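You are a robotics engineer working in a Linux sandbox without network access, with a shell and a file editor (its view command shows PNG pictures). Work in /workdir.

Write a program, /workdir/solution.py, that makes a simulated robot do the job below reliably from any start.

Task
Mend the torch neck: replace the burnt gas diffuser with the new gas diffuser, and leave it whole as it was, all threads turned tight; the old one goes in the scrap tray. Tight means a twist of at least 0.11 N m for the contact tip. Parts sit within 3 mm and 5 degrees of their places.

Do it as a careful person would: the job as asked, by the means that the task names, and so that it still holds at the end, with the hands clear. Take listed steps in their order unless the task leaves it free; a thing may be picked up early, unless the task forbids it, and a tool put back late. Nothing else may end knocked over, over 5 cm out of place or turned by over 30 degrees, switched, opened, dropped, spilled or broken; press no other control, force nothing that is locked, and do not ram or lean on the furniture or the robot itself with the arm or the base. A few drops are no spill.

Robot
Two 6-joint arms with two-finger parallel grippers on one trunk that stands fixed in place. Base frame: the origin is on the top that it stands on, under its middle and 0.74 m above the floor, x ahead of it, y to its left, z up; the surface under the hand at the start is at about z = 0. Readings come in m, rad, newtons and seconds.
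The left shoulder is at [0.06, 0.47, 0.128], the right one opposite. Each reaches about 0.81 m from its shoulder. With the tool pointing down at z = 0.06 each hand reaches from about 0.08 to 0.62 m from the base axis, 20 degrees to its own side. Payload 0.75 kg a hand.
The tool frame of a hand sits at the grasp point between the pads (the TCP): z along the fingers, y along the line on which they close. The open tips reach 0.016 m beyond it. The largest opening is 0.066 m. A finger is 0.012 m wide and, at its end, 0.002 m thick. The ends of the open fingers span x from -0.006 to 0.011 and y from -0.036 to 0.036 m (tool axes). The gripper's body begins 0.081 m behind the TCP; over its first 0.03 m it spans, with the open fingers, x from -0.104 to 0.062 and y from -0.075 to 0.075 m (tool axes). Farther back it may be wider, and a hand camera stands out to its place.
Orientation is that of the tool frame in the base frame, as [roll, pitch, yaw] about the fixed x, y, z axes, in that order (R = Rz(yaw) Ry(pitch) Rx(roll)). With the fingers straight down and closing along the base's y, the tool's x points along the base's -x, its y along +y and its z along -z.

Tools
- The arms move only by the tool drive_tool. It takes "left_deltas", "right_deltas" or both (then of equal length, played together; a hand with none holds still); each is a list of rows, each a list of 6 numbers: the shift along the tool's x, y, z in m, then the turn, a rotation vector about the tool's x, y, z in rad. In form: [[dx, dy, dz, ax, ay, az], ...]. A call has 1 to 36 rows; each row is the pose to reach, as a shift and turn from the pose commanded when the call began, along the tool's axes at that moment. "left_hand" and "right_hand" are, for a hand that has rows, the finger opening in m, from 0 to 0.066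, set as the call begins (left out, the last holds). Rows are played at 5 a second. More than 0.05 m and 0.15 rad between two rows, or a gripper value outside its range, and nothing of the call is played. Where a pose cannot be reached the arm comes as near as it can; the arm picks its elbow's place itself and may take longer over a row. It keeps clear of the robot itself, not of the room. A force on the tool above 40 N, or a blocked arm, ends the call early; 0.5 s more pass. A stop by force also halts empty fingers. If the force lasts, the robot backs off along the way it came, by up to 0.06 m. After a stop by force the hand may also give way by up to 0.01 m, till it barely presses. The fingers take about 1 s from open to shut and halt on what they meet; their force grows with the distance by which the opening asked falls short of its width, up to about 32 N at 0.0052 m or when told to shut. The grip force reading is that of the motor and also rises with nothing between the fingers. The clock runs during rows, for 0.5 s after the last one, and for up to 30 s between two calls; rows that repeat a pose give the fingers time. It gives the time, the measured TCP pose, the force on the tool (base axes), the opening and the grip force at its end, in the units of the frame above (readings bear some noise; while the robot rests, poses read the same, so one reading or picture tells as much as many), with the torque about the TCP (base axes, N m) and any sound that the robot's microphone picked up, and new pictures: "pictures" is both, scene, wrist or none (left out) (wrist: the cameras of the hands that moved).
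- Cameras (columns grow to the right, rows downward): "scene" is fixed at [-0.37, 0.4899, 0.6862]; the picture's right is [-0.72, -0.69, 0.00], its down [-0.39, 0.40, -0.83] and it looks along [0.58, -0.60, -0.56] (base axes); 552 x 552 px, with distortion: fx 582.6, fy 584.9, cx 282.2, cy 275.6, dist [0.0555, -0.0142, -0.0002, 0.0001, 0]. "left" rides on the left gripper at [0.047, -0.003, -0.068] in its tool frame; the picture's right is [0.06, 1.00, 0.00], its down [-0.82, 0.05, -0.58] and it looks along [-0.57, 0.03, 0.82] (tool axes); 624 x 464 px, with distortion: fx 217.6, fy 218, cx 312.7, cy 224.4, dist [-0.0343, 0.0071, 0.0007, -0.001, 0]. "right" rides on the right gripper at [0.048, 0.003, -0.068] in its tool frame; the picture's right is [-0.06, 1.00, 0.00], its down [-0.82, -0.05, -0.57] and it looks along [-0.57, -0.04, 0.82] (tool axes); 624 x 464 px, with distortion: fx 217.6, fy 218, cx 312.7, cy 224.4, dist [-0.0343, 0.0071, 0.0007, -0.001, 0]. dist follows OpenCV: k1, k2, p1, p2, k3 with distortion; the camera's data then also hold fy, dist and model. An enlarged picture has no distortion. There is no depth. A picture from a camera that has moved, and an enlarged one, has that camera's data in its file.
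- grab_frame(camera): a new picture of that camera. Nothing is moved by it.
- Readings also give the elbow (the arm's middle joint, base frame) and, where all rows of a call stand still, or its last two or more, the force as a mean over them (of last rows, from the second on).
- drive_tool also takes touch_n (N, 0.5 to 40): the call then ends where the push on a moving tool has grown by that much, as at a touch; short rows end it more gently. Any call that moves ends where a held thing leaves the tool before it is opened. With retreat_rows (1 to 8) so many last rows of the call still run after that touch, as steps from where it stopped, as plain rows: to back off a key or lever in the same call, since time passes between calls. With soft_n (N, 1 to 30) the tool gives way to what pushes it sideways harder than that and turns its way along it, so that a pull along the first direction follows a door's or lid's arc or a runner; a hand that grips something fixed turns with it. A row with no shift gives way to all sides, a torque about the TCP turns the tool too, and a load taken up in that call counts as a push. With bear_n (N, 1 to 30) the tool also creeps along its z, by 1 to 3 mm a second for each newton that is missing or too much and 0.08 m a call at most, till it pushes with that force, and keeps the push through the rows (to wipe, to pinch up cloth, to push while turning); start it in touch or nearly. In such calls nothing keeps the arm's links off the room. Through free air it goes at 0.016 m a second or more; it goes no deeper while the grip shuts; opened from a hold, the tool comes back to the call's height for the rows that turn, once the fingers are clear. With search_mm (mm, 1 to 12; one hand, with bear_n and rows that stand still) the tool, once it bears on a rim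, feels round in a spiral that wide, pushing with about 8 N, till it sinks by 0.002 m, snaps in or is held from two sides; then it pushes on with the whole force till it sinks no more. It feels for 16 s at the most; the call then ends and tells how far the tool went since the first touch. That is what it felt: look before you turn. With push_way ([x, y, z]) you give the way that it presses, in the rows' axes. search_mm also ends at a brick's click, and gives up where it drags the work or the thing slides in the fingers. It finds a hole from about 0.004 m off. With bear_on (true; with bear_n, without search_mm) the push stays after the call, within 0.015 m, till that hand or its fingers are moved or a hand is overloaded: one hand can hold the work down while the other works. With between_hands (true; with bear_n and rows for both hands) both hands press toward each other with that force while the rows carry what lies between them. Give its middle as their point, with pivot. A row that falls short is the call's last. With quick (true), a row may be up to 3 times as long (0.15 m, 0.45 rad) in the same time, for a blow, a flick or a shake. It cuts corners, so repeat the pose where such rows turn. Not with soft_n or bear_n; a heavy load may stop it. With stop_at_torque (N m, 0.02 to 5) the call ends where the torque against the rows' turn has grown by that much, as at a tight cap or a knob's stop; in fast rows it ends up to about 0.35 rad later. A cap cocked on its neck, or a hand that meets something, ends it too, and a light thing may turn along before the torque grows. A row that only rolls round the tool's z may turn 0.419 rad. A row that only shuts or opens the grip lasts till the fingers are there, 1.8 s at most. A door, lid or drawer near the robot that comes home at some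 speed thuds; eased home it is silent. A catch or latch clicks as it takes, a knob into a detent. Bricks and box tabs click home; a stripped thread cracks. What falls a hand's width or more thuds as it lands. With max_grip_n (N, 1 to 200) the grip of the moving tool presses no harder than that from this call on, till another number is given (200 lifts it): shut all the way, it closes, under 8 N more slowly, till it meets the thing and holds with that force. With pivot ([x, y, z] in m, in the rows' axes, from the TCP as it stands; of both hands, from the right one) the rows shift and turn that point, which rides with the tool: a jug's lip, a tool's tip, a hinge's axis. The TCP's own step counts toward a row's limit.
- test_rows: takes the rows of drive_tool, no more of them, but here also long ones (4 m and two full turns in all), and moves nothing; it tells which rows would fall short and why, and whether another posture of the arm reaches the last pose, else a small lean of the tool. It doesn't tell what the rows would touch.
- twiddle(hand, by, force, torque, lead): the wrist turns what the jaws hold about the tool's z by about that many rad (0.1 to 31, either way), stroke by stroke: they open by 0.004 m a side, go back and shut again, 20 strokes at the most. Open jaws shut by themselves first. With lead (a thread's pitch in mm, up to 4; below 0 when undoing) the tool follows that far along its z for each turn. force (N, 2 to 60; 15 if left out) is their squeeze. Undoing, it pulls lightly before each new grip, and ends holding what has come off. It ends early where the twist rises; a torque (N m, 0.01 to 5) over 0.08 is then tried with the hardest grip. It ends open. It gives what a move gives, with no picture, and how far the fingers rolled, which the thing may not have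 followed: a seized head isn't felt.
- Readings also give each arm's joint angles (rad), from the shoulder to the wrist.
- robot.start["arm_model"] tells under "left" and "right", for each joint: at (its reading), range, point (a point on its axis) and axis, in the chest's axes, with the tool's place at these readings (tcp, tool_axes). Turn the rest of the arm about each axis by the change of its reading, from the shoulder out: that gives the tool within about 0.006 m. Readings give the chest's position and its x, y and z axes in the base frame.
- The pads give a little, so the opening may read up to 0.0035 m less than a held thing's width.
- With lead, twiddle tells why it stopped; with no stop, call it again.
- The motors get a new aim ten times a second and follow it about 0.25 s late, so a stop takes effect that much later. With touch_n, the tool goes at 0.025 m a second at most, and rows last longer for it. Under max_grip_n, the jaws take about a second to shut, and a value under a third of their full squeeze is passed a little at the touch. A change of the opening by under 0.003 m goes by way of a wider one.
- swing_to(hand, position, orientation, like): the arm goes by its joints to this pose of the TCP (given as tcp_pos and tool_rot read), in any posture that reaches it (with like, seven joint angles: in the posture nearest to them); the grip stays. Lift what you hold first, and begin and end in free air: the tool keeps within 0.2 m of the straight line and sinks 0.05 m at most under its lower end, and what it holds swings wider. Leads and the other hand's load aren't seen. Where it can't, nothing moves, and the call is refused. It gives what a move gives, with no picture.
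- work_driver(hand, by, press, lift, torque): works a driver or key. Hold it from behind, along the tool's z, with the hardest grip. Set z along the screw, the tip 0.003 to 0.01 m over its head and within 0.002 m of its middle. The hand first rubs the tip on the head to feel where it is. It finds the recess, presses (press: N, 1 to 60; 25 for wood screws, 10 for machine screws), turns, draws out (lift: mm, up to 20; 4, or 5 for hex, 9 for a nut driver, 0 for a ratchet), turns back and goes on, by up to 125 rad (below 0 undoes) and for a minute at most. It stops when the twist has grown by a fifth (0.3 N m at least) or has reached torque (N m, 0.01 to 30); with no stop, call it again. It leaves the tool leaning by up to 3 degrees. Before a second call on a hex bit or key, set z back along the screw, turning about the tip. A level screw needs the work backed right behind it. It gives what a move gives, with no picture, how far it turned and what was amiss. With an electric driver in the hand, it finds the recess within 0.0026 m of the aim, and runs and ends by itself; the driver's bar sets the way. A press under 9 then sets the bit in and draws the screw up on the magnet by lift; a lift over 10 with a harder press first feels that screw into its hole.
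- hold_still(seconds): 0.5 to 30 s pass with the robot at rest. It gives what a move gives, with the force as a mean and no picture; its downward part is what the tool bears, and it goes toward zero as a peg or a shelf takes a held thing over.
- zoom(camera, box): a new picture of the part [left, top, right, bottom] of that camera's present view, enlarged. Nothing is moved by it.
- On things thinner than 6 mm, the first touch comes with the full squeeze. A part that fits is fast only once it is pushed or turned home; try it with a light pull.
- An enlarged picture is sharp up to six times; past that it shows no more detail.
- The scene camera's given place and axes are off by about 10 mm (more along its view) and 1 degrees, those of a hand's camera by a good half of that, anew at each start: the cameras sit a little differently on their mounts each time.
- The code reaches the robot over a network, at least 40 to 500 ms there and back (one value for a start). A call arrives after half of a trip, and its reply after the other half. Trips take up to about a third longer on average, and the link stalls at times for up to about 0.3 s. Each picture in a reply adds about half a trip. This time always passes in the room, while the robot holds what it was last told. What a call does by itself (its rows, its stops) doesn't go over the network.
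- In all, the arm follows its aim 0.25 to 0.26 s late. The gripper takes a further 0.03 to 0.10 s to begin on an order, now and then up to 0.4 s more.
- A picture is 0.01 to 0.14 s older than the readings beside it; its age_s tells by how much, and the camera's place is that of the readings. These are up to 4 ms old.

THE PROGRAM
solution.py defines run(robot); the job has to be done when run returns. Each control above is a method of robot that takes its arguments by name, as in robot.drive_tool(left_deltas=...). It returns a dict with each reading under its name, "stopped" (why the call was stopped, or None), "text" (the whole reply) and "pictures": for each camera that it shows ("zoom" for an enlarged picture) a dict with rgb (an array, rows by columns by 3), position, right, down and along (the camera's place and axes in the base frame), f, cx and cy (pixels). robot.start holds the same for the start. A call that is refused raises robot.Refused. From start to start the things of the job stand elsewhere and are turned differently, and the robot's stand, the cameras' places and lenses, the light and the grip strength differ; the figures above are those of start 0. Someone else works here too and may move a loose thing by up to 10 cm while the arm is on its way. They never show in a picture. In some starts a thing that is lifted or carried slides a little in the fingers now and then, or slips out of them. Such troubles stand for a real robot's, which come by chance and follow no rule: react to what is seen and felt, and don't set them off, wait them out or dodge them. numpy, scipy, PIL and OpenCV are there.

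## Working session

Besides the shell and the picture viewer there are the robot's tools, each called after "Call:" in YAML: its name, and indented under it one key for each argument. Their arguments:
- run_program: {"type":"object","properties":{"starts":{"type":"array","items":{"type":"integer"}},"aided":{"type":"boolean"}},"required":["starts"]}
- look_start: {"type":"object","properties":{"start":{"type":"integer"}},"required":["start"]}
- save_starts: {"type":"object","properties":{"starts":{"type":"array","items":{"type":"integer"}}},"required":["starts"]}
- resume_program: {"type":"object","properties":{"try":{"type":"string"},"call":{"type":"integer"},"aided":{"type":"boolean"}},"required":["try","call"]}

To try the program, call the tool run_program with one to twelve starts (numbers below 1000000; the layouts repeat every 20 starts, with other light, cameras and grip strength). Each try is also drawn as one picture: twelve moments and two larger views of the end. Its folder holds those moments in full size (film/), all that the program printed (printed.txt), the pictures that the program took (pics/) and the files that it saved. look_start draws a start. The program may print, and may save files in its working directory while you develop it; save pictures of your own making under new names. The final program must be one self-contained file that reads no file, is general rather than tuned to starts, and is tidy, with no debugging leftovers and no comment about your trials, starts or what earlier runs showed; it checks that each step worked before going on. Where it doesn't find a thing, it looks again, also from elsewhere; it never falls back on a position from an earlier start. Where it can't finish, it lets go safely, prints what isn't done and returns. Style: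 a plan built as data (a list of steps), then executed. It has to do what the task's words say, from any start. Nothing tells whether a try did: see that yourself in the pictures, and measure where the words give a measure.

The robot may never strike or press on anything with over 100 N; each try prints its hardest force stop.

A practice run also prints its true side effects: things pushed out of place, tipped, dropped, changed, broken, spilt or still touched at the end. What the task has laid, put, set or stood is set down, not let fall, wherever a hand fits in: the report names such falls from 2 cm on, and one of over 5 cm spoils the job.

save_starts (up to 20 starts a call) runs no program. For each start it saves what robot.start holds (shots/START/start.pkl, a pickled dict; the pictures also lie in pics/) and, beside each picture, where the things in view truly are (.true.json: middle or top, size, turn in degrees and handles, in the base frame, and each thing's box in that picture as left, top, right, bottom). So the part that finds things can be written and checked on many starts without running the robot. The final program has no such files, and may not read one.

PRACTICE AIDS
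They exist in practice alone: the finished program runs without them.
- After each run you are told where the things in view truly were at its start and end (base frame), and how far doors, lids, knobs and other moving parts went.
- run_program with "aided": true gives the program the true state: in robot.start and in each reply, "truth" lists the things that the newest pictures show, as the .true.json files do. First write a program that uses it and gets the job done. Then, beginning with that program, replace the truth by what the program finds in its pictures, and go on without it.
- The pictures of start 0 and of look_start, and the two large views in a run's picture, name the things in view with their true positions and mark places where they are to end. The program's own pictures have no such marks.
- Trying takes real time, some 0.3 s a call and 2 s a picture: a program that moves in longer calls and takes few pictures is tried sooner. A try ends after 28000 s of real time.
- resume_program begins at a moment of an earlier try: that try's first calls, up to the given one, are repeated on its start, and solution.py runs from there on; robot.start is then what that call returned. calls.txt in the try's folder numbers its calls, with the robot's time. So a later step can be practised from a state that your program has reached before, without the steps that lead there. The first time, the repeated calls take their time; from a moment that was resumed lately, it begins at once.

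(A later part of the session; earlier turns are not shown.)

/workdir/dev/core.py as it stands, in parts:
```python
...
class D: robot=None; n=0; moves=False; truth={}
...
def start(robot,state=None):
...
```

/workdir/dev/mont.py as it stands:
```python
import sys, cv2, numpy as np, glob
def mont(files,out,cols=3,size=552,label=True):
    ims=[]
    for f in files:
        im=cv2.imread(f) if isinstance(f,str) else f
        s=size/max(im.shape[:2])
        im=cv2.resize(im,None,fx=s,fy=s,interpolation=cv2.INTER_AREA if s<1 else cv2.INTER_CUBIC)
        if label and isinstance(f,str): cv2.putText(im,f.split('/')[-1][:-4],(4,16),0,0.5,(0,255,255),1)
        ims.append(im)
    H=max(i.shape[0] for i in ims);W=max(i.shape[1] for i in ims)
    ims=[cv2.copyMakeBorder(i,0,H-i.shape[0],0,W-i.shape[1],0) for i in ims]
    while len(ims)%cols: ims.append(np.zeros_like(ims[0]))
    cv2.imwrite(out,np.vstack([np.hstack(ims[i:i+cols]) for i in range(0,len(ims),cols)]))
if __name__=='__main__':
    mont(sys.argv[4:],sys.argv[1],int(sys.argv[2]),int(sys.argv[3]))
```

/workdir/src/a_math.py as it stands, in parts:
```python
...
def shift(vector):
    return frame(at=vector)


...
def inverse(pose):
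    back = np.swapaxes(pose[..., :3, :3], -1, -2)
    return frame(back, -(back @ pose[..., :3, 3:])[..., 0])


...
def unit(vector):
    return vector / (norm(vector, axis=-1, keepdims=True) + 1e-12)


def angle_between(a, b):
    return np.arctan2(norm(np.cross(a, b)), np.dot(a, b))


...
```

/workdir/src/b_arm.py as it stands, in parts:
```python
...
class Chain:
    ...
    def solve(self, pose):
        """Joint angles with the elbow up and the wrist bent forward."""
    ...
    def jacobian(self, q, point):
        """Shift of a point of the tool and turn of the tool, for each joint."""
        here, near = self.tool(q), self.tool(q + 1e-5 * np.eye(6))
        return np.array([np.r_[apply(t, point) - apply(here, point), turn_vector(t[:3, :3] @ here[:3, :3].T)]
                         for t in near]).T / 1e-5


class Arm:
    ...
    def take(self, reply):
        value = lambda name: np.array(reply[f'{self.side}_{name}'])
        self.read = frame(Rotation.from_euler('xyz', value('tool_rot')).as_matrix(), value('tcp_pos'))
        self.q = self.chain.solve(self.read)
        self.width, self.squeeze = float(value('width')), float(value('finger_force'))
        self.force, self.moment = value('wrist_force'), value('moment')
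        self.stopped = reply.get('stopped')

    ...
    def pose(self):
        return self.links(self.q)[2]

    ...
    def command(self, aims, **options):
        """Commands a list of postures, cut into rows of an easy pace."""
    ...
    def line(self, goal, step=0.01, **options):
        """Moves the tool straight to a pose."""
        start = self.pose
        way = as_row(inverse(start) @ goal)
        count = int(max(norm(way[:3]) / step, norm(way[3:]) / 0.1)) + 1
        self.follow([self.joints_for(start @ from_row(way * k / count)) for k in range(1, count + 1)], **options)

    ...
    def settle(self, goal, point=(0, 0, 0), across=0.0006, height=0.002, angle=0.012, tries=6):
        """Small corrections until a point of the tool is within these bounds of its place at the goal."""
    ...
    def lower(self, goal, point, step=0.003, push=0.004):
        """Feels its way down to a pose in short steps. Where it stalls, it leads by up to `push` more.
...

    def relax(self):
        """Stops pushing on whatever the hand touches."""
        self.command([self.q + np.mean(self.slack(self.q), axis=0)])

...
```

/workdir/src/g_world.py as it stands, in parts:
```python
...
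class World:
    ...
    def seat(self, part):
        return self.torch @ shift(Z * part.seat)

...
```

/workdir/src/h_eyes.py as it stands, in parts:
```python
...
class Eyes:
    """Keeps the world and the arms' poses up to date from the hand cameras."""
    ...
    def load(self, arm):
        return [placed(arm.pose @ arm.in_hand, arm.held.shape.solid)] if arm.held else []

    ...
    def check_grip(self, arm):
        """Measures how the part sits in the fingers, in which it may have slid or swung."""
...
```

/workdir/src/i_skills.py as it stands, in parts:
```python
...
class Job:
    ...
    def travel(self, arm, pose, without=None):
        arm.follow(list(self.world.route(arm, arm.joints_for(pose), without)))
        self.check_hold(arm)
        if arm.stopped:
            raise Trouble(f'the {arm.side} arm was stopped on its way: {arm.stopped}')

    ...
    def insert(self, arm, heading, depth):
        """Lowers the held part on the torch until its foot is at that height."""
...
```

```bash
cd /workdir; cat src/d_fit.py; cat solution.py; cat dev/lib.py; cat dev/o.py dev/m.py dev/pw.py
```

```text
# ---------------------------------------------------------------- fitting edge models to pictures
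# An edge point is a row of: place, direction along the edge, direction out of the thing, and its
# tint, which says how log RGB changes from outside to inside.

RED, BLUE, YELLOW = np.array([1, -.7, -.3]), np.array([-.3, -.7, 1]), np.array([.7, .3, -1])
GREY, SOOT = np.array([.9, -.8, .4]), np.array([-.25, -.1, -.65])
BRIGHT, DARK, EITHER = np.array([.4, .4, .2]), np.array([-.4, -.4, -.2]), np.zeros(3)


class View:
    """A picture and its camera."""

    def __init__(self, picture):
        self.rgb = picture['rgb'].astype('f4')
        axes = np.c_[picture['right'], picture['down'], picture['along']]
        self.pose = frame(Rotation.from_matrix(axes).as_matrix(), picture['position'])
        self.f = np.array([picture['f'], picture.get('fy', picture['f'])])
        self.centre = np.array([picture['cx'], picture['cy']])
        self.dist = np.array(picture.get('dist', np.zeros(5)), float)
        self.size = np.array(self.rgb.shape[1::-1])
        self.screen = []    # solids of the own hand that hide things

    @cached_property
    def masks(self):
        return colour_masks(self)

    def pixels(self, points):
        local = (points - self.pose[:3, 3]) @ self.pose[:3, :3]
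        x, y = np.moveaxis(np.clip(local[..., :2] / np.maximum(local[..., 2:], 1e-3), -3, 3), -1, 0)
        k1, k2, p1, p2, _ = self.dist
        r2 = x * x + y * y
        swell = 1 + k1 * r2 + k2 * r2 * r2
        return self.centre + self.f * np.stack([x * swell + 2 * p1 * x * y + p2 * (r2 + 2 * x * x),
                                                y * swell + p1 * (r2 + 2 * y * y) + 2 * p2 * x * y], -1)

    def on_level(self, pixels, height):
        """Where the rays through these pixels meet a level plane."""
        flat = (np.reshape(pixels, (-1, 1, 2)) - self.centre) / self.f
        flat = cv2.undistortPoints(flat, np.eye(3), self.dist)[:, 0]
        rays = np.c_[flat, np.ones(len(flat))] @ self.pose[:3, :3].T
        return self.pose[:3, 3] + rays * (height - self.pose[2, 3]) / np.minimum(rays[:, 2:], -1e-3)

    def shows(self, pixels, margin=0):
        return ((pixels >= margin) & (pixels <= self.size - 1 - margin)).all(-1)

    def sample(self, image, pixels):
        index = np.clip(np.rint(pixels).astype(int), 0, self.size - 1)
        return image[index[..., 1], index[..., 0]]

    def clear(self, points, solids=()):
        """Which points have a free line of sight."""
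        solids = [*solids, *self.screen]
        way = self.pose[:3, 3] - points
        length = norm(way, axis=-1, keepdims=True)
        steps = np.cumsum(np.minimum(0.0006 * 1.15 ** np.arange(50), 0.004))
        steps = np.c_[np.minimum(steps, length), np.maximum(length - np.arange(0.05, 0.12, 0.004), steps[0])]
        probes = points[:, None] + unit(way)[:, None] * steps[..., None]
        return (union(solids)(probes) > -2e-4).all(1) if solids else np.ones(len(points), bool)


def edge_points(places, along, outward, tint):
    return np.hstack([np.broadcast_to(part, places.shape) for part in (places, along, outward, tint)])


def edge_line(a, b, outward, tint, count):
    a, b = np.array(a, float), np.array(b, float)
    return edge_points(a + np.outer((np.arange(count) + .5) / count, b - a), unit(b - a), outward, tint)


def circle(count):
    angles = np.arange(count) * 2 * np.pi / count
    return np.c_[np.cos(angles), np.sin(angles), np.zeros(count)]


class Shape:
    """A thing as the cameras see it: its edges from a given eye, and the solid that hides them."""

    def __init__(self, edges, solid):
        self.edges, self.solid = edges, solid

    def __add__(self, other):
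        return Shape(lambda eye: np.vstack([self.edges(eye), other.edges(eye)]), union([self.solid, other.solid]))

    def at(self, pose):
        def edges(eye):
            rows = self.edges(apply(inverse(pose), eye))
            turned = rows[:, 3:9].reshape(-1, 2, 3) @ pose[:3, :3].T
            return np.c_[apply(pose, rows[:, :3]), turned.reshape(-1, 6), rows[:, 9:]]
        return Shape(edges, placed(pose, self.solid))


def turned_shape(profile, count=36):
    """A turned part. Its convex profile runs out along the bottom, up, and in along the top, as rows of
    radius (mm), height (mm), the tint of the face that follows, and the tint of the ring itself
    where the faces on both sides of it show (None: no edge is seen there)."""
    corners = np.array([row[:2] for row in profile]) * 1e-3
    runs = unit(np.diff(corners, axis=0))
    normals, radial = np.c_[runs[:, 1], -runs[:, 0]], circle(count)
    lift = lambda pair, spokes=radial: pair[0] * spokes + pair[1] * Z

    def edges(eye):
        rows = []
        for i in range(1, len(corners) - 1):
            ring = lift(corners[i])
            before, after = (np.sum(unit(eye - ring) * lift(normals[k]), 1) for k in (i - 1, i))
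            outward = lift(unit(normals[i - 1] + normals[i]))
            for mask, out, tint in (((before > 0.05) & (after < 0), outward, profile[i - 1][2]),
                                    ((before < 0) & (after > 0.05), outward, profile[i][2]),
                                    ((before > 0.15) & (after > 0.15), lift(runs[i]), profile[i][3])):
                if tint is not None:
                    rows.append(edge_points(ring, np.cross(Z, radial), out, tint)[mask])
        for (r0, z0), (r1, z1), row in zip(corners, corners[1:], profile):
            slant = (r0 + (r1 - r0) * (eye[2] - z0) / max(z1 - z0, 1e-6)) / max(norm(eye[:2]), 1e-6)
            if z1 - z0 > 0.004 and abs(slant) < 1 and row[2] is not None:
                for side in (1, -1):
                    spoke = turn(Z * (np.arctan2(eye[1], eye[0]) + side * np.arccos(slant))) @ X
                    rows.append(edge_line(lift((r0, z0), spoke), lift((r1, z1), spoke), spoke, row[2],
                                          int(min(4 + 350 * (z1 - z0), 18))))
        return np.vstack(rows)

    def solid(points):
        section = np.stack([norm(points[..., :2], axis=-1), points[..., 2]], -1)
        return (section @ normals.T - np.sum(corners[:-1] * normals, 1)).max(-1)
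    return Shape(edges, solid)


class Outline:
    """The edge points of a shape that one view can show, and their normals in the picture."""

    def __init__(self, view, shape, pose, others=()):
        shape = shape.at(pose)
        rows = shape.edges(view.pose[:3, 3])
        rows = rows[view.shows(view.pixels(rows[:, :3]), 3)]
        rows = rows[view.clear(rows[:, :3], [shape.solid, *others])]
        self.view, self.points, self.tints = view, rows[:, :3], rows[:, 9:]
        self.pixels = view.pixels(self.points)
        along, out = (view.pixels(self.points + 1e-4 * rows[:, k:k + 3]) - self.pixels for k in (3, 6))
        self.normals = unit(along[:, ::-1] * [1, -1])
        self.normals *= np.sign(np.sum(self.normals * out, 1))[:, None]

    def offsets(self, motions):
        """How far (px) each motion of the shape takes each point along its normal."""
        moved = self.points @ np.swapaxes(motions[:, :3, :3], 1, 2) + motions[:, None, :3, 3]
        return np.sum((self.view.pixels(moved) - self.pixels) * self.normals, -1)

    def contrast(self, motions, scale):
        """For each motion, how well the tints agree with the picture blurred to a scale (px)."""
        image = cv2.GaussianBlur(np.log(self.view.rgb + 10), (0, 0), 0.6 * scale)
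        moved = self.view.pixels(self.points @ np.swapaxes(motions[:, :3, :3], 1, 2) + motions[:, None, :3, 3])
        step = (self.view.sample(image, moved - scale * self.normals)
                - self.view.sample(image, moved + scale * self.normals))
        agreement = np.where(self.tints.any(1), np.sum(step * self.tints, -1), 0.15 * np.abs(step).sum(-1))
        return (np.tanh(agreement / 0.25) * self.view.shows(moved)).sum(-1)

    def match(self, reach):
        """The offset (px) to the best edge within reach of each point, and whether there is one."""
        across = np.arange(-reach - 3, reach + 3.01, 0.5)
        grid = (self.pixels[:, None, None] + self.normals[:, None, None] * across[:, None, None]
                + (self.normals[:, ::-1] * [1, -1])[:, None, None] * np.array([-1.5, 0, 1.5])[:, None])
        strips = cv2.remap(self.view.rgb, grid.reshape(len(grid), -1, 2).astype('f4'), None, cv2.INTER_LINEAR,
                           borderMode=cv2.BORDER_REPLICATE).reshape(*grid.shape[:3], 3).mean(2)
        slope = -2 * gaussian_filter1d(strips, 2, axis=1, order=1)
        relative = slope / (gaussian_filter1d(strips, 3, axis=1) + 10)
        strength = np.maximum(np.einsum('nsk,nk->ns', relative, self.tints),
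                              np.where(self.tints.any(1), 0.2, 0.5)[:, None] * norm(relative, axis=2))
        strength = (strength * np.exp(-0.5 * (across / reach) ** 2))[:, 6:-6]
        each, best = np.arange(len(grid)), strength.argmax(1)
        found = (strength[each, best] > 0.025) & (best > 0) & (best < strength.shape[1] - 1)
        near = best[:, None] + 6 + np.arange(-4, 5)
        weight = np.maximum(np.einsum('nsk,nk->ns', slope[each[:, None], near], slope[each, best + 6]), 0) ** 2
        return (weight * across[near]).sum(1) / (weight.sum(1) + 1e-9), found


class Fit:
    """The pose of a shape in some views, starting from a guess.

    The guess may be off by `spread`: one sigma of shift along, and turn about, the axes of the frame
    `pivot`. `support` is the share of the shape's edge points that were found where the fit puts them."""

    def __init__(self, views, shape, guess, pivot, spread, others=(), search=True):
        self.views, self.guess, self.others = views, guess, others
        self.shapes = shape if isinstance(shape, list) else [shape] * len(views)
        self.pivot, self.spread = pivot, np.array(spread, float)
        starts = self.search() if search else [np.zeros(6)]
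        self.support, self.count, self.x = max((self.polish(x) for x in starts), key=lambda result: result[0])
        self.pose = self.motion(self.x) @ guess

    def motion(self, x):
        row = x * self.spread
        return self.pivot @ frame(turn(row[..., 3:]), row[..., :3]) @ inverse(self.pivot)

    def outlines(self, x):
        found = [Outline(view, shape, self.motion(x) @ self.guess, self.others)
                 for view, shape in zip(self.views, self.shapes)]
        return [outline for outline in found if len(outline.points)]

    def slopes(self, outline, x):
        return outline.offsets(self.motion(x + 1e-3 * np.eye(6)) @ inverse(self.motion(x))).T / 1e-3

    def search(self):
        """Random search from coarse to fine in the first view; gives the best few distinct poses."""
        random = np.random.default_rng(0)
        outline = Outline(self.views[0], self.shapes[0], self.guess, self.others)
        if len(outline.points) < 10:
            return [np.zeros(6)]
        slopes = self.slopes(outline, np.zeros(6))
        metric = slopes.T @ slopes / len(slopes)
        scale = max(np.sqrt(np.trace(metric)) / 4, 1.5)
        crowd = np.vstack([np.zeros(6), 1.3 * random.normal(size=(1500, 6))])
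        for step in range(int(np.log(scale / 1.2) / 0.35) + 3):
            score = outline.contrast(self.motion(crowd), scale) / len(slopes) - 0.004 * (crowd ** 2).sum(1)
            crowd, best = crowd[np.argsort(-score)], []
            while len(crowd) and len(best) < 12:
                best.append(crowd[0])
                apart = crowd - crowd[0]
                crowd = crowd[np.sum(apart @ metric * apart, 1) > scale ** 2]
            noise = np.linalg.cholesky(np.linalg.inv(4 * metric / scale ** 2 + 2 * np.eye(6)))
            parents = np.repeat(best, 120 // (1 + np.arange(len(best))), axis=0)
            crowd = np.vstack([best, parents + random.normal(size=parents.shape) @ noise.T])
            scale = max(scale * 0.7, 1.2)
        return best[:3]

    def polish(self, x):
        widest = min(view.f[0] for view in self.views)
        for reach in (4, 3, 2):
            outlines = self.outlines(x)
            if not outlines:
                return 0, 0, x
            matches = [o.match(reach * (o.view.f[0] / widest) ** (0.3 * (reach - 1.5))) for o in outlines]
            miss, found = (np.concatenate(part) for part in zip(*matches))
            slopes = np.vstack([self.slopes(outline, x) for outline in outlines])
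            change = np.zeros(6)
            for sigma in np.geomspace(reach, 0.6, 6):
                weight = 0.5 * found / (1 + ((miss - slopes @ change) / sigma) ** 2) ** 2 / max(sigma, 1) ** 2
                change = np.linalg.solve(slopes.T @ (slopes * weight[:, None]) + np.eye(6), slopes.T @ (weight * miss) - x)
            x = x + change
        hits = found * np.exp(-0.5 * ((miss - slopes @ change) / 0.8) ** 2)
        return hits.sum() / max(len(hits), 20), len(hits), x
import sys; sys.path.insert(0,'/workdir/dev')
from core import *
def run(robot):
    J=start(robot,'/workdir/runs/021_start2/s3.pkl'); W=J.world; P=W.parts; L,R=J.arms; E=J.eyes; out=[]
    def side(a,at,tilt,dist,tag,zs,rad=0.016):
        Rt=orient(azim(a.side,at),np.radians(tilt)); cam=frame(Rt)@a.mount
        d=cam[:3,:3]@turn(X*0.12)@Z
        J.travel(a,frame(Rt,at-d*dist-cam[:3,3]))
        if 'torch' in tag:
            try: E.fix(a,Eyes.FAR)
            except Trouble as e: print(e)
        for z in zs:
            v=E.look(a,np.r_[at[:2],z],rad); out.append((tag,tilt,dict(vars(v),screen=[]))); pickle.dump(out,open('side.pkl','wb'))
    T=W.torch[:3,3]
    side(L,T+Z*0.19,60,0.125,'torch',(0.195,0.17,0.145,0.125))
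    side(L,T+Z*0.17,35,0.135,'torch',(0.19,0.16,0.13))
    side(L,P['shroud'].pose[:3,3]+Z*0.03,45,0.14,'shroud',(0.008,0.06))
    J.unscrew()
    J.travel(R,shift([0.25,-0.12,0.21])@spin(Z,1.2+1.57)@DOWN if 0 else shift([0.2,-0.09,0.21])@spin(Z,1.2)@DOWN)
    side(L,(R.pose@R.in_hand)[:3,3]+Z*0.008,68,0.17,'tip',(0.195,),0.03)
    J.rest(L,R)
    J.pick(L,P['burnt diffuser'],J.tray_floor())
    try: J.put_in_tray(L)
    except Trouble as e: print(e)
    dump(J,'s6.pkl')
    side(L,T+Z*0.165,55,0.125,'torch bare',(0.165,0.14,0.12))
    side(L,T+Z*0.17,25,0.125,'torch bare',(0.165,0.135))
    side(L,T+Z*0.17,5,0.125,'torch bare',(0.165,0.135))
    J.rest(L); J.travel(R,shift(T+Z*0.225)@spin(Z,1.1)@DOWN); E.fix(R,Eyes.FAR); E.check_grip(R); E.fix(R,Eyes.NEAR,0.17)
import numpy as np, pickle, os, cv2
from scipy.spatial.transform import Rotation as Rot
np.set_printoptions(precision=4, suppress=True, linewidth=200)
def rpy(r): return Rot.from_euler('xyz', r).as_matrix()
def rv(v): return Rot.from_rotvec(v).as_matrix()
def lg(R): return Rot.from_matrix(R).as_rotvec()
SH={'left':np.array([0.06,0.47,0.128]),'right':np.array([0.06,-0.47,0.128])}
def orient(az, tilt=0., roll=0.):
    u=np.array([np.cos(az),np.sin(az),0]); Z=np.array([0,0,1.])
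    z=np.sin(tilt)*u-np.cos(tilt)*Z; x=-np.cos(tilt)*u-np.sin(tilt)*Z
    return np.c_[x,np.cross(z,x),z]@rv([0,0,roll])
def azim(h,p): d=np.array(p)-SH[h]; return np.arctan2(d[1],d[0])
class Log:
    def __init__(s,robot):
        s.r=robot; s.n=0; s.start=robot.start; s.Refused=robot.Refused
        os.makedirs('log',exist_ok=True); s.save('start',{},robot.start)
    def save(s,name,kw,r):
        r=dict(r)
        r['pictures']={c:{k:(cv2.imencode('.jpg',v[:,:,::-1],[1,97])[1] if k=='rgb' else v) for k,v in p.items()} for c,p in (r.get('pictures') or {}).items()}
        with open('log/all.pkl','ab') as f: pickle.dump((s.n,name,kw,r),f)
        s.n+=1
    def __getattr__(s,name):
        def f(**kw):
            r=getattr(s.r,name)(**kw); s.save(name,kw,r); return r
        return f
def load(run):
    out=[]
    with open(f'{run}/log/all.pkl','rb') as f:
        while True:
            try: e=pickle.load(f)
            except EOFError: break
            for p in e[3]['pictures'].values(): p['rgb']=cv2.imdecode(p['rgb'],1)[:,:,::-1].copy()
            out.append(e)
    return out
def project(p,X):
    d=np.atleast_2d(X)-p['position']; x=d@p['right']/(d@p['along']); y=d@p['down']/(d@p['along'])
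    if 'dist' in p:
        k1,k2,p1,p2,k3=p['dist']; r2=x*x+y*y; k=1+k1*r2+k2*r2**2
        x,y=x*k+2*p1*x*y+p2*(r2+2*x*x), y*k+p1*(r2+2*y*y)+2*p2*x*y
    return np.c_[p['cx']+p['f']*x,p['cy']+p.get('fy',p['f'])*y]
class Bot:
    def __init__(s,robot):
        s.r=Log(robot); s.last=dict(robot.start)
    def pose(s,h): return np.array(s.last[h+'_tcp_pos']), rpy(s.last[h+'_tool_rot'])
    def upd(s,r): s.last.update(r); return r
    def show(s,h,tag=''):
        l=s.last; print(tag,h,'t',l['t'],'p',l[h+'_tcp_pos'],'rot',l[h+'_tool_rot'],'F',l[h+'_wrist_force'],'M',l[h+'_moment'],'w',l[h+'_width'],l[h+'_finger_force'],'q',l[h+'_joint angles'],'stop',l['stopped'])
    def rel(s,h,dp,dr=(0,0,0),step=0.02,hold=0,n=None,**kw):
        p,R=s.pose(h); dp=R.T@np.array(dp,float); dr=R.T@np.array(dr,float)
        n=n or max(1,int(np.ceil(max(np.linalg.norm(dp)/step,np.linalg.norm(dr)/0.12))))
        n=min(n,36-hold)
        rows=[[float(x) for x in np.r_[dp,dr]*min(1,(i+1)/n)] for i in range(n+hold)]
        return s.upd(s.r.drive_tool(**{h+'_deltas':rows},**kw))
    def go(s,h,p1,R1,it=1,**kw):
        for i in range(it):
            p,R=s.pose(h); r=s.rel(h,np.array(p1)-p,lg(R1@R.T),**kw)
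            p,R=s.pose(h); print('   go err mm',(p-p1)*1e3,'deg',np.degrees(lg(R@R1.T)),r['stopped'])
        return r
    def grip(s,h,w,n=2,**kw):
        return s.upd(s.r.drive_tool(**{h+'_deltas':[[0.]*6]*n,h+'_hand':w},**kw))
    def frame(s,c): return s.r.grab_frame(camera=c)['pictures'][c]
    def zoom(s,c,uv,half):
        W,H=(552,552) if c=='scene' else (624,464)
        hy=half*H/W
        u=np.clip(uv[0],half,W-half); v=np.clip(uv[1],hy,H-hy)
        return s.r.zoom(camera=c,box=[int(round(x)) for x in (u-half,v-hy,u+half,v+hy)])['pictures']['zoom']
def truth(r,name):
    for t in r['truth']:
        if t['name']==name and 'centre' in t: return t
import sys,glob,cv2
sys.path.insert(0,'/workdir/dev')
from mont import mont
run=glob.glob(f'/workdir/runs/{sys.argv[1]}*')[0]; cols,size=int(sys.argv[2]),int(sys.argv[3]); sel=sys.argv[4:]
fs=sorted(glob.glob(run+'/ov/*.jpg'),key=lambda f:int(f.split('_')[-1][:-4]))
def ok(c): return not sel or any((int(s.split('-')[0])<=c<=int(s.split('-')[1])) if '-' in s else c==int(s) for s in sel)
mont([cv2.imread(f) for f in fs if ok(int(f.split('/')[-1].split('_')[0]))],'/workdir/dev/a.png',cols,size)
import sys,glob
from core import *
run=glob.glob(f'/workdir/runs/{sys.argv[1]}*')[0]; h=sys.argv[2]; a,b=int(sys.argv[3]),int(sys.argv[4])
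with open(run+'/log/all.pkl','rb') as f:
    n0=None
    while True:
        try: n,name,kw,r=pickle.load(f)
        except EOFError: break
        if a<=n<=b and h+'_deltas' in kw:
            print(n,len(kw[h+'_deltas']),'d',np.round(np.array(kw[h+'_deltas'][-1])*1e3,1),'p',np.array(r[h+'_tcp_pos'])*1e3,'F',r[h+'_wrist_force'],'Mz',r[h+'_moment'][2],'w',r[h+'_width'],r[h+'_finger_force'],r['stopped'] or '',r['text'][r['text'].find('heard'):][:80] if 'heard' in r['text'] else '')
from core import *
TT=pickle.load(open('/workdir/dev/truths.pkl','rb'))
class Fake:
    def __init__(s,i): s.start=pickle.load(open(f'/workdir/shots/{i}/start.pkl','rb'))
def make(i):
    r=Fake(i); A=[Arm(r,h) for h in ('left','right')]; W=World(A); T=TT[i]; P=lambda n:on_table(*np.array(T[n]['centre'][:2]),np.radians(T[n]['yaw']))
    W.torch=on_table(*np.array(T['gas shroud']['centre'][:2])); W.places={'tray':P('scrap tray'),'leaflet':P('leaflet'),'block':P('tip block')}
    for p in W.parts.values(): p.pose=W.seat(p)
    W.parts['new diffuser'].pose=P('gas diffuser')
    for a in A: a.q=a.chain.solve(shift([0.22,0.4*np.sign(a.chain.shoulder[1]),0.22])@spin(Y,np.pi))
    return W,A
if __name__=='__main__':
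  for i in range(20):
    W,A=make(i); t=time.time(); out=f'{i:2d} '
    for a in A:
        q=a.joints_for(shift(W.torch[:3,3]+Z*np.array([[0.194],[0.215]]))@frame(orient(azim(a.side,W.torch[:3,3])))); out+=f'| {a.side[0]} tip {a.chain.ease(q).min():.2f} '
        p=W.parts['shroud']; H=np.array([hold(p,t) for t in TILTS]); m=stances(W,a,p,p.pose,H,0.095)[1].max(1); out+=f'sh {m.max():.1f}@{np.degrees(TILTS[m.argmax()]):.0f} '
        for k in ('shroud','tip'): W.parts[k].pose=None
        b=W.parts['burnt diffuser']; H=np.array([hold(b,t) for t in TILTS]); m1=stances(W,a,b,b.pose,H,0.04)[1].max(1); m2=stances(W,a,b,W.places['tray']@shift(Z*0.004),H,0.05)[1].max(1)
        p=W.parts['new diffuser']; m3=stances(W,a,p,p.pose,H,0.04)[1].max(1)
        for nm,m in (('old',m1),('tray',np.minimum(m1,m2)),('get',m3),('new',np.minimum(m1,m3))): out+=f'{nm} {m.max():.1f}@{np.degrees(TILTS[m.argmax()]):.0f} ' if m.max()>0 else f'{nm} - '
        for k in ('shroud','tip'): W.parts[k].pose=W.seat(W.parts[k])
    print(out)
  print(time.time()-t)
  ims=[]
  for i in (0,11):
    v=View(Fake(i).start['pictures']['scene']); im=picture(v); g=np.random.default_rng(0).uniform([-.3,-.1,0],[.1,.1,.7],(400000,3)); g=g[abs(World.TRUNK(g))<0.001]
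    for u in v.pixels(g): cv2.circle(im,tuple(u.astype(int)),0,(0,255,255),-1)
    ims.append(im)
  mont(ims,'a.png',2,450)
```

```bash
cd /workdir; python - <<'E'
import pickle,glob
for f in sorted(glob.glob('runs/*/s*.pkl')):
    try: print(f,pickle.load(open(f,'rb'))['call'])
    except Exception as e: print(f,'x')
E
cat > solution.py <<'E'
import sys; sys.path.insert(0,'/workdir/dev')
from core import *
def run(robot):
    J=start(robot,'/workdir/runs/023_start2/s7.pkl'); W=J.world; P=W.parts; L,R=J.arms; E=J.eyes; D.moves=True
    arm=L; part=arm.held
    heading=J.heading(arm,W.seat(part))
    print('tilt',np.degrees(angle_between(arm.in_hand[:3,2],-Z)))
    at=lambda h,dx=0,dy=0: W.torch@shift([dx,dy,h])@heading@inverse(arm.in_hand)
    foot=lambda:(inverse(W.torch)@arm.pose@arm.in_hand)[:3,3]*1e3
    J.travel(arm,at(0.199)); E.check_grip(arm); E.fix(arm,Eyes.FAR)
    arm.settle(at(0.194),arm.in_hand[:3,3],across=0.0012,height=0.006)
    for dx,dy in ((0.002,0),(0,0.002),(-0.0025,0),(0,-0.003)):
        arm.line(at(0.182,dx,dy),step=0.005); E.check_grip(arm); E.fix(arm,Eyes.NEAR,0.16)
        arm.lower(at(0.146,dx,dy),arm.in_hand[:3,3],push=0.002); print('stall',foot())
        arm.relax()
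        way=arm.read[:3,:3].T@(arm.read[:3,:3]@arm.pose[:3,:3].T@-Z)
        r=D.robot.drive_tool(left_deltas=[[0.]*6]*2,bear_n=8,search_mm=4,push_way=[float(v) for v in way]); arm.take(r); arm.aim=arm.q.copy()
        print(r['text'][:700]); print('after',foot())
        E.check_grip(arm); E.fix(arm,Eyes.NEAR,0.16); print('seen',foot())
        arm.line(at(0.19),step=0.005)
E
```

```text
runs/020_start1/s1.pkl 21
runs/020_start1/s2.pkl 33
runs/021_start2/s1.pkl 21
runs/021_start2/s2.pkl 33
runs/021_start2/s3.pkl 48
runs/021_start2/s4.pkl 118
runs/021_start2/s5.pkl 132
runs/023_start2/s6.pkl 152
runs/023_start2/s7.pkl 164
runs/023_start2/s8.pkl 227
runs/024_start2/side.pkl x
runs/025_start2/side.pkl x
runs/027_start2/s6.pkl 176
runs/027_start2/side.pkl x
```

Call:
resume_program:
  try: "023_start2"
  call: 164

```text
start 2: the program ran to its end; ended at 475 s after 61 calls; force stops 0; side effects: tn diffuser is still touched; tn tip is still touched; picture: runs/028_start2/film.png
truly, at the start (base frame, m): gas diffuser middle [0.118, -0.215, 0.012], turned 131.0 degrees; contact tip middle [0.29, -0.01, 0.187], turned -90.0 degrees; gas shroud middle [0.29, -0.01, 0.171], turned -90.0 degrees; scrap tray top [0.254, 0.243, 0.004], turned -106.0 degrees; scrap tray middle [0.254, 0.243, 0.015], turned -106.0 degrees; tip block middle [0.357, -0.241, 0.01], turned -83.0 degrees; clipboard middle [0.57, -0.45, 0.009], turned -86.0 degrees
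truly, at the end (base frame, m): gas diffuser middle [0.289, -0.006, 0.188], turned 134.0 degrees; contact tip middle [0.227, -0.411, 0.13], turned -39.0 degrees; gas shroud middle [0.205, -0.18, 0.039], turned -103.0 degrees; burnt gas diffuser middle [0.253, 0.245, 0.016], turned -46.0 degrees; scrap tray top [0.255, 0.242, 0.004], turned -106.0 degrees; tip block middle [0.357, -0.241, 0.01], turned -83.0 degrees; leaflet middle [0.544, -0.068, 0.133], turned -88.0 degrees; scrap tray middle [0.255, 0.242, 0.015], turned -106.0 degrees; clipboard middle [0.57, -0.45, 0.009], turned -86.0 degrees
tcp_pos: [0.2265, -0.4127, 0.1377]
right_tool_rot: [-3.124, 0.036, -2.807]
right_wrist_force: [0.2, -0.3, 0.2]
right_mean force: [0.03, 0.0, -0.38]
right_moment: [0.02, 0.01, 0.01]
right_width: 0.0128
right_finger_force: 20.0
right_joint angles: [0.353, -0.609, 0.0, 2.419, -0.019, 1.297, 0.021]
right_elbow: [-0.0551, -0.512, 0.4081]
left joints allow 
after [ -9.557  -5.127 172.064]
  [210] grip l sup 0.80/102 x -0.2 0.2 0.2 -0.2 5.3 -0.0
  [211] fix l sup 0.76/100 x 0.3 2.2 0.3 -0.2 0.1 0.2
seen [-11.964  -5.073 173.011]
     [212] l to [291.1    -8.255 210.752] miss [ -2.3   4.9 -12.6] dq [ 31 -14 -35 -40  38  44] err [  2   6  17 -12  16   3] 
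     [213] l to [290.956 -11.251 202.752] miss [2.1 1.7 0.8] dq [ -5   9  -8  19 -38 -11] err [ 4  0 -6  4 14 -8] 
  [214] grip l sup 0.80/101 x 0.1 -0.2 -0.4 -0.0 -0.1 0.0
  [215] fix l sup 0.81/111 x 0.1 -0.7 0.0 0.0 0.0 -0.0
     [216] l to [291.088 -11.133 200.549] miss [ 0.1 -0.6  1.2] dq [ -5   2  10  -4 -19   7] err [ 0 -1  1 -3 -6  4] 
     [217] l to [291.088 -11.133 196.779] miss [ 0.1 -0.6  1.2] dq [ 0  4  8  4 -6 -5] err [  2  -1   0 -11  -6  13] 
     [218] l to [291.088 -11.133 195.131] miss [-0.1 -0.7 -0.9] dq [ -2   3   3  12   1 -14] err [-2  2  2  9 -7 -7] 
     [219] l to [291.088 -11.133 191.168] miss [ 0.  -0.6  3. ] dq [ 2  2  7 -8 -5  6] err [-2 -2 -6  8  5 -7] 
     [220] l to [291.088 -11.133 189.165] miss [ 0.2 -1.   5. ] dq [  2   4  11  -8 -12   6] err [-2 -4 -9  7  5 -5] 
stall [  0.279  -4.032 173.008]
t: 471.7
left_tcp_pos: [0.28, -0.0135, 0.19]
left_tool_rot: [3.058, 0.87, 1.964]
left_wrist_force: [4.9, -15.7, 14.5]
left_mean force: [1.27, -2.65, 12.24]
left_moment: [0.02, -0.22, -0.04]
left_width: 0.0187
left_finger_force: 19.7
left_joint angles: [1.175, 0.122, 0.0, 1.789, -0.223, 0.368, 0.206]
left_elbow: [0.0969, 0.382, 0.4179]
right_tcp_pos: [0.2265, -0.4127, 0.1377]
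right_tool_rot: [-3.124, 0.036, -2.807]
right_wrist_force: [-0.7, 0.1, -0.1]
right_mean force: [0.0, 0.05, -0.35]
right_moment: [0.01, -0.01, 0.02]
right_width: 0.0128
right_finger_force: 20.3
right_joint angles: [0.353, -0.609, 0.0, 2.419, -0.019, 1.297, 0.021]
right_elbow: [-0.0551, -0.512, 0.4081]
left joints allow a 
after [ -7.101  -6.661 172.523]
  [223] grip l sup 0.66/63 x -0.5 0.2 0.1 -0.0 3.8 -0.0
  [224] fix l sup 0.69/100 x 0.0 2.3 0.6 -0.1 0.1 0.2
seen [ -9.758  -6.327 173.209]
     [225] l to [290.952  -8.106 210.753] miss [ -2.9   4.4 -13.2] dq [ 34 -17 -39 -99  58 110] err [  1   7  16 -18  16  10]
```

```bash
cd /workdir; grep -v -E '^(left|right)_|^t:' runs/028_start2/printed.txt | cut -c1-200; cd dev; python - <<'E'
from lib import *
for n,name,kw,r in load('/workdir/runs/028_start2'):
    if 'search_mm' in kw: print(n,r['t'],r['stopped'],r['text'][700:1500].replace('\n',' | '))
E
```

```text
tilt 35.142796455713786
     [165] l to [290.565  -7.52  224.169] miss [-0.7  1.5  2.6] dq [ 383 -725  697 -123    6  209] err [  2 -12  12  -6 -11   3] 
  [166] grip l sup 0.89/94 x -0.1 0.3 0.5 -0.0 1.2 -0.0
  [168] fix l sup 0.85/310 x -2.9 -0.4 -1.3 0.1 1.1 -0.1
     [169] l to [289.988  -6.392 220.745] miss [1.2 1.1 0.7] dq [-2 10 -5  3  1 -3] err [ 2 -3  3  2 -2 -9] 
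     [170] l to [290.618  -6.668 219.72 ] miss [ 1.  -0.4  1. ] dq [-2  6 -3  1  1  4] err [ 1  1 -3  2 -1 -1] 
     [171] l to [290.719  -7.211 219.792] miss [ 0.7 -0.2 -0.6] dq [-1  0  3 -1 -2  2] err [ 1  3 -2  0  1  6] 
     [172] l to [290.683  -7.524 218.915] miss [-0.5  0.1 -0.9] dq [-1  0  0 -1  1 -2] err [ 0  0  3 -2 -3  3] 
     [173] l to [292.219  -7.696 206.611] miss [-0.9 -0.5  0.7] dq [  4   8  27  -1 -34  -1] err [-2 -1  0  2 -1 -1] 
  [174] grip l sup 0.87/96 x 0.0 -0.5 -0.0 0.0 -0.1 0.0
  [175] fix l sup 0.76/128 x -0.1 0.4 -0.6 -0.1 -0.1 0.0
     [176] l to [292.634  -7.482 203.797] miss [-0.6 -0.2 -0.7] dq [ 4  1  8 -3 -7  4] err [ 0  0  2 -2 -2  2] 
     [177] l to [292.634  -7.482 200.138] miss [1.  0.6 0.7] dq [ 0  2  8  3 -9 -3] err [  0   0  -3   9   5 -11] 
     [178] l to [292.634  -7.482 197.711] miss [-0.2 -0.4 -0. ] dq [  0   1  10  -9 -12  11] err [ 0  0  1 -1 -3  1] 
     [179] l to [292.634  -7.482 194.733] miss [ 0.4 -1.1  3. ] dq [ 0  2  7  1 -7 -1] err [ 0 -2 -4 -1 -2  0] 
     [180] l to [292.634  -7.482 192.765] miss [ 0.4 -1.1  4.9] dq [ 0  3 10  1 -5  0] err [  0  -3 -10  -1   5   0] 
stall [  2.493  -1.163 173.113]
left joints allow 
after [  1.342   0.587 149.803]
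  [183] grip l sup 0.83/100 x -0.0 0.2 0.3 0.2 2.0 -0.0
  [184] fix l sup 0.80/100 x -0.1 1.7 0.3 -0.1 -0.2 0.1
seen [ -0.474   0.465 150.265]
     [185] l to [290.375  -7.146 214.263] miss [-0.8 -1.2  9. ] dq [   5  -15 -121  -23  151   34] err [ -1 -13  -2  -4 -10   0] 
     [186] l to [290.471  -5.148 206.263] miss [-0.3  0.5  2.6] dq [  3  11  32   3 -17   3] err [-4 -3 -4 13  9 -9] 
  [187] grip l sup 0.86/100 x 0.2 0.0 -0.2 -0.1 -0.1 -0.0
  [188] fix l sup 0.80/121 x 0.5 -1.4 -0.1 0.1 0.1 -0.0
     [189] l to [290.366  -5.022 206.012] miss [ 0.5 -0.1 -0.7] dq [ 0  3  5 -9 -6  4] err [ 1  1  2 -3 -4  1] 
     [190] l to [290.366  -5.022 202.326] miss [0.5 0.3 1.5] dq [-1  1  8  3 -8 -2] err [ 3  0 -6 -7  8  6] 
     [191] l to [290.366  -5.022 198.842] miss [0.4 0.1 1.5] dq [ -3   2  15   7 -19  -6] err [ 2  0 -7 -5  9  4] 
     [192] l to [290.366  -5.022 197.422] miss [0.6 0.1 0.3] dq [ -2   1  11   6 -13  -4] err [ 2 -1  1 -5 -3  2] 
     [193] l to [290.366  -5.022 194.743] miss [ 0.9 -0.6  2.8] dq [-2  2  6  5 -6 -2] err [ 2 -3 -2 -2 -5 -1] 
     [194] l to [290.366  -5.022 192.655] miss [ 0.9 -0.7  4.9] dq [-2  4  7  2 -2  1] err [ 1 -4 -7 -1  2  0] 
stall [  0.989   1.208 173.166]
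left joints allow 
after [  4.862  -2.432 147.562]
  [197] grip l sup 0.85/101 x -2.5 -0.3 2.9 0.5 3.6 0.0
  [198] fix l sup 0.73/87 x -0.7 2.3 0.1 -0.1 0.1 0.1
seen [  0.652  -0.117 150.   ]
     [199] l to [291.514  -8.611 211.45 ] miss [-0.  -0.8  9.8] dq [ -3 -29 -99   8 132 -16] err [  1 -12  -7  -7  -2   9] 
     [200] l to [289.017  -8.491 203.45 ] miss [0.6 0.6 2.7] dq [ -7  13  33  14 -25 -18] err [ 2 -5 -1 -4  1  1] 
  [201] grip l sup 0.87/100 x -0.2 -0.0 0.1 0.1 0.1 0.0
  [202] fix l sup 0.80/117 x 0.1 -1.4 -0.3 -0.1 -0.0 0.1
     [203] l to [289.168  -8.645 203.036] miss [ 0.6  0.1 -0.8] dq [-6  4  3  9 -4 -7] err [ 0  1  1  4 -1 -7] 
     [204] l to [289.168  -8.645 199.209] miss [0.4 0.1 0. ] dq [  0   1   9  -4 -11   7] err [ 0  1 -3  3  4 -3] 
     [205] l to [289.168  -8.645 196.209] miss [-1.  -0.7 -0.3] dq [  0   1  10  -3 -13   2] err [-1  1  0 -5 -1  6] 
     [206] l to [289.168  -8.645 192.985] miss [-0.9 -1.3  1.1] dq [  1   1   8   5 -10  -6] err [-1  0 -1 -6 -4  9] 
     [207] l to [289.168  -8.645 189.214] miss [ 0.2 -2.1  4.9] dq [  1   3  10   6  -8 -10] err [ 0 -3 -6 -4 -7 10] 
stall [ -1.887  -2.241 172.889]
left joints allow 
after [ -9.557  -5.127 172.064]
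  [210] grip l sup 0.80/102 x -0.2 0.2 0.2 -0.2 5.3 -0.0
  [211] fix l sup 0.76/100 x 0.3 2.2 0.3 -0.2 0.1 0.2
seen [-11.964  -5.073 173.011]
     [212] l to [291.1    -8.255 210.752] miss [ -2.3   4.9 -12.6] dq [ 31 -14 -35 -40  38  44] err [  2   6  17 -12  16   3] 
     [213] l to [290.956 -11.251 202.752] miss [2.1 1.7 0.8] dq [ -5   9  -8  19 -38 -11] err [ 4  0 -6  4 14 -8] 
  [214] grip l sup 0.80/101 x 0.1 -0.2 -0.4 -0.0 -0.1 0.0
  [215] fix l sup 0.81/111 x 0.1 -0.7 0.0 0.0 0.0 -0.0
     [216] l to [291.088 -11.133 200.549] miss [ 0.1 -0.6  1.2] dq [ -5   2  10  -4 -19   7] err [ 0 -1  1 -3 -6  4] 
     [217] l to [291.088 -11.133 196.779] miss [ 0.1 -0.6  1.2] dq [ 0  4  8  4 -6 -5] err [  2  -1   0 -11  -6  13] 
     [218] l to [291.088 -11.133 195.131] miss [-0.1 -0.7 -0.9] dq [ -2   3   3  12   1 -14] err [-2  2  2  9 -7 -7] 
     [219] l to [291.088 -11.133 191.168] miss [ 0.  -0.6  3. ] dq [ 2  2  7 -8 -5  6] err [-2 -2 -6  8  5 -7] 
     [220] l to [291.088 -11.133 189.165] miss [ 0.2 -1.   5. ] dq [  2   4  11  -8 -12   6] err [-2 -4 -9  7  5 -5] 
stall [  0.279  -4.032 173.008]
left joints allow a 
after [ -7.101  -6.661 172.523]
  [223] grip l sup 0.66/63 x -0.5 0.2 0.1 -0.0 3.8 -0.0
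  [224] fix l sup 0.69/100 x 0.0 2.3 0.6 -0.1 0.1 0.2
seen [ -9.758  -6.327 173.209]
     [225] l to [290.952  -8.106 210.753] miss [ -2.9   4.4 -13.2] dq [ 34 -17 -39 -99  58 110] err [  1   7  16 -18  16  10] 
182 384.6 stopped in row 2 (left hand): it sank and bears again, or is held from two sides; the commanded pose is now the measured one a turn about the tool's z of: [3.142, -2.967] | the left tool went since the first touch: [-0.004, 0.0033, -0.0235] | chest position: [-0.0001, -0.0001, 0.1281] | chest axes: [[1.0, 0.0, 0.0], [0.0, 1.0, 0.0], [0.0, 0.0, 1.0]] | stopped in row 2 (left hand): it sank and bears again, or is held from two sides; the commanded pose is now the measured one
196 419.1 stopped in row 2 (left hand): it sank and bears again, or is held from two sides; the commanded pose is now the measured one a turn about the tool's z of: [2.967, -2.967] | the left tool went since the first touch: [0.0014, -0.0021, -0.0029] | chest position: [-0.0001, -0.0001, 0.1281] | chest axes: [[1.0, 0.0, 0.0], [0.0, 1.0, 0.0], [0.0, 0.0, 1.0]] | stopped in row 2 (left hand): it sank and bears again, or is held from two sides; the commanded pose is now the measured one
209 446.0 None a turn about the tool's z of: [3.142, -2.793] | the left tool went since the first touch: [-0.0111, 0.0001, -0.0008] | chest position: [-0.0001, -0.0001, 0.1281] | chest axes: [[1.0, 0.0, 0.0001], [0.0, 1.0, 0.0], [-0.0001, 0.0, 1.0]]
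222 471.7 None turn about the tool's z of: [3.142, -2.793] | the left tool went since the first touch: [-0.0107, 0.0, -0.0007] | chest position: [-0.0001, -0.0001, 0.1281] | chest axes: [[1.0, 0.0, 0.0001], [0.0, 1.0, 0.0], [-0.0001, 0.0, 1.0]]
```

```bash
cd /workdir; python - <<'E'
import re
p='src/b_arm.py'; s=open(p).read()
s=s.replace('''    def relax(self):''','''    def slide(self, goal, point, tries=7):
        """Keeps pressing on a rim while it slides toward the goal's axis; tells whether the part has sunk."""
        start = self.miss(goal, point)[2]
        for _ in range(tries):
            miss = self.miss(goal, point)
            step = np.r_[unit(miss[:2]) * np.clip(norm(miss[:2]), 0.0006, 0.0012), np.zeros(4)]
            self.command([self.aim + np.linalg.solve(self.chain.jacobian(self.q, point), step)])
            print('      slide', self.miss(goal, point)[:3] * 1e3, self.force) #dbg
            if self.stopped or self.miss(goal, point)[2] - start > 0.0015:
                break
        return self.miss(goal, point)[2] - start > 0.0015

    def relax(self):''')
open(p,'w').write(s)
E
cat > solution.py <<'E'
import sys; sys.path.insert(0,'/workdir/dev')
from core import *
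def run(robot):
    J=start(robot,'/workdir/runs/023_start2/s7.pkl'); W=J.world; P=W.parts; L,R=J.arms; E=J.eyes
    arm=L; part=arm.held
    heading=J.heading(arm,W.seat(part))
    at=lambda h,dx=0,dy=0: W.torch@shift([dx,dy,h])@heading@inverse(arm.in_hand)
    foot=lambda:(inverse(W.torch)@arm.pose@arm.in_hand)[:3,3]*1e3
    J.travel(arm,at(0.199)); E.check_grip(arm); E.fix(arm,Eyes.FAR)
    arm.settle(at(0.194),arm.in_hand[:3,3],across=0.0012,height=0.006)
    for dx,dy in ((0.002,0),(0,0.002),(-0.0025,0),(0,-0.003),(0.002,0.002),(-0.002,0.002)):
        arm.line(at(0.182,dx,dy),step=0.005); E.check_grip(arm); E.fix(arm,Eyes.NEAR,0.16)
        arm.lower(at(0.165,dx,dy),arm.in_hand[:3,3],push=0.002); print('stall',foot(),arm.force)
        for k in range(3):
            if foot()[2]<170: break
            E.check_grip(arm); E.fix(arm,Eyes.NEAR,0.16); print('seen',foot())
            if arm.slide(at(0.146),arm.in_hand[:3,3]): break
        arm.lower(at(0.146),arm.in_hand[:3,3],push=0.002); print('end',foot())
        arm.line(at(0.19),step=0.005)
E
```

```text
(no output)
```

Call:
resume_program:
  try: "023_start2"
  call: 164

```text
start 2: the program ran to its end; ended at 561 s after 177 calls; force stops 0; side effects: tn diffuser is still touched; tn tip is still touched; picture: runs/029_start2/film.png
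truly, at the start (base frame, m): gas diffuser middle [0.118, -0.215, 0.012], turned 131.0 degrees; contact tip middle [0.29, -0.01, 0.187], turned -90.0 degrees; gas shroud middle [0.29, -0.01, 0.171], turned -90.0 degrees; scrap tray top [0.254, 0.243, 0.004], turned -106.0 degrees; scrap tray middle [0.254, 0.243, 0.015], turned -106.0 degrees; tip block middle [0.357, -0.241, 0.01], turned -83.0 degrees; clipboard middle [0.57, -0.45, 0.009], turned -86.0 degrees
truly, at the end (base frame, m): gas diffuser middle [0.291, -0.012, 0.202], turned 143.0 degrees; contact tip middle [0.227, -0.411, 0.13], turned -39.0 degrees; gas shroud middle [0.205, -0.18, 0.039], turned -103.0 degrees; burnt gas diffuser middle [0.253, 0.245, 0.016], turned -46.0 degrees; scrap tray top [0.255, 0.242, 0.004], turned -106.0 degrees; tip block middle [0.357, -0.241, 0.01], turned -83.0 degrees; leaflet middle [0.544, -0.068, 0.133], turned -88.0 degrees; scrap tray middle [0.255, 0.242, 0.015], turned -106.0 degrees; clipboard middle [0.57, -0.45, 0.009], turned -86.0 degrees
-6.4  9.6]
      slide [  0.514   0.829 -27.391] [ 0.5 -7.9  9.8]
  [247] grip l sup 0.87/102 x -0.0 -0.2 -0.0 0.1 0.3 0.0
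  [248] fix l sup 0.73/70 x -0.2 -0.2 0.0 -0.0 0.0 0.0
seen [ -0.608  -0.613 173.269]
      slide [  0.459   0.521 -27.313] [  1.  -11.6  12.2]
      slide [  0.329   0.536 -27.319] [  0.3 -11.4  11.7]
      slide [  0.223   0.438 -27.221] [  1.  -12.9  12.2]
      slide [ -0.139  -1.303 -24.699] [-0.1 -9.8  5.6]
end [  0.289  -0.132 150.23 ]
  [265] grip l sup 0.86/103 x 0.0 0.0 -0.5 -0.1 -0.1 -0.0
  [266] fix l sup 0.80/124 x 0.6 -0.4 -0.2 0.1 -0.0 -0.1
stall [  0.106  -3.882 172.814] [ 0.4 -3.7 11.7]
  [272] grip l sup 0.89/102 x 0.2 -0.0 0.3 -0.0 0.2 0.0
  [273] fix l sup 0.77/72 x -0.4 0.6 0.2 -0.1 0.0 0.1
seen [ -0.659  -3.967 173.046]
      slide [  0.748   4.03  -27.049] [ 0.8 -5.  11. ]
      slide [  0.695   4.051 -27.044] [ 2.6 -9.2 13. ]
      slide [  0.662   4.08  -27.071] [  2.5 -10.4  13.2]
      slide [  0.544   4.053 -27.11 ] [  3.3 -15.   12.2]
      slide [  0.617   3.967 -27.112] [  4.  -16.1  12.1]
      slide [  0.913   2.281 -27.105] [  4.  -16.   12.7]
      slide [  0.937   2.021 -27.144] [  5.1 -15.8  12.9]
  [281] grip l sup 0.87/101 x -0.1 0.2 -0.0 0.1 0.2 -0.0
  [282] fix l sup 0.76/69 x -0.0 -0.0 0.1 -0.0 0.0 0.0
seen [ -0.73   -1.763 173.158]
      slide [  0.524  -1.543 -24.62 ] [  4.3 -11.7   6.5]
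end [  0.461  -0.35  150.042]
  [295] grip l sup 0.86/102 x 0.2 -0.1 0.4 0.0 -0.0 0.0
  [296] fix l sup 0.81/121 x 0.1 -0.8 -0.3 0.1 -0.0 -0.1
stall [  2.82    1.102 173.43 ] [ 4.3 -6.4 14.8]
  [303] grip l sup 0.90/100 x -0.2 0.2 -0.4 -0.0 0.2 -0.0
  [304] fix l sup 0.80/69 x 0.1 0.7 0.1 -0.1 -0.0 0.1
seen [  2.206   1.049 173.124]
      slide [ -2.26   -0.926 -27.148] [ 3.2 -3.5 10.7]
      slide [ -2.332  -0.853 -27.119] [1.7 0.  9.7]
      slide [ -2.284  -0.877 -27.082] [ 4.  -1.1  9.3]
      slide [ -2.174  -0.945 -27.013] [ 5.1 -4.1 11. ]
      slide [ -2.199  -0.983 -26.975] [4.5 0.5 9.5]
      slide [ -2.139  -0.989 -26.957] [ 5.1 -2.1 11. ]
      slide [ -1.534  -0.793 -26.841] [4.3 0.  9.2]
  [312] grip l sup 0.87/102 x 0.1 -0.3 0.2 -0.0 0.0 0.0
  [313] fix l sup 0.77/69 x 0.0 0.0 0.0 -0.0 0.0 0.0
seen [  1.246   0.6   173.126]
      slide [  1.14    0.061 -23.864] [4.7 0.3 4.9]
end [  1.219  -0.647 150.431]
  [324] grip l sup 0.83/102 x -0.1 -0.0 -0.2 0.1 0.1 0.0
  [325] fix l sup 0.72/116 x -0.0 -0.6 0.2 0.1 -0.0 -0.1
stall [ -0.299   0.953 169.767] [ 1.4 -1.5  5.8]
end [  1.009  -0.116 162.057]
```

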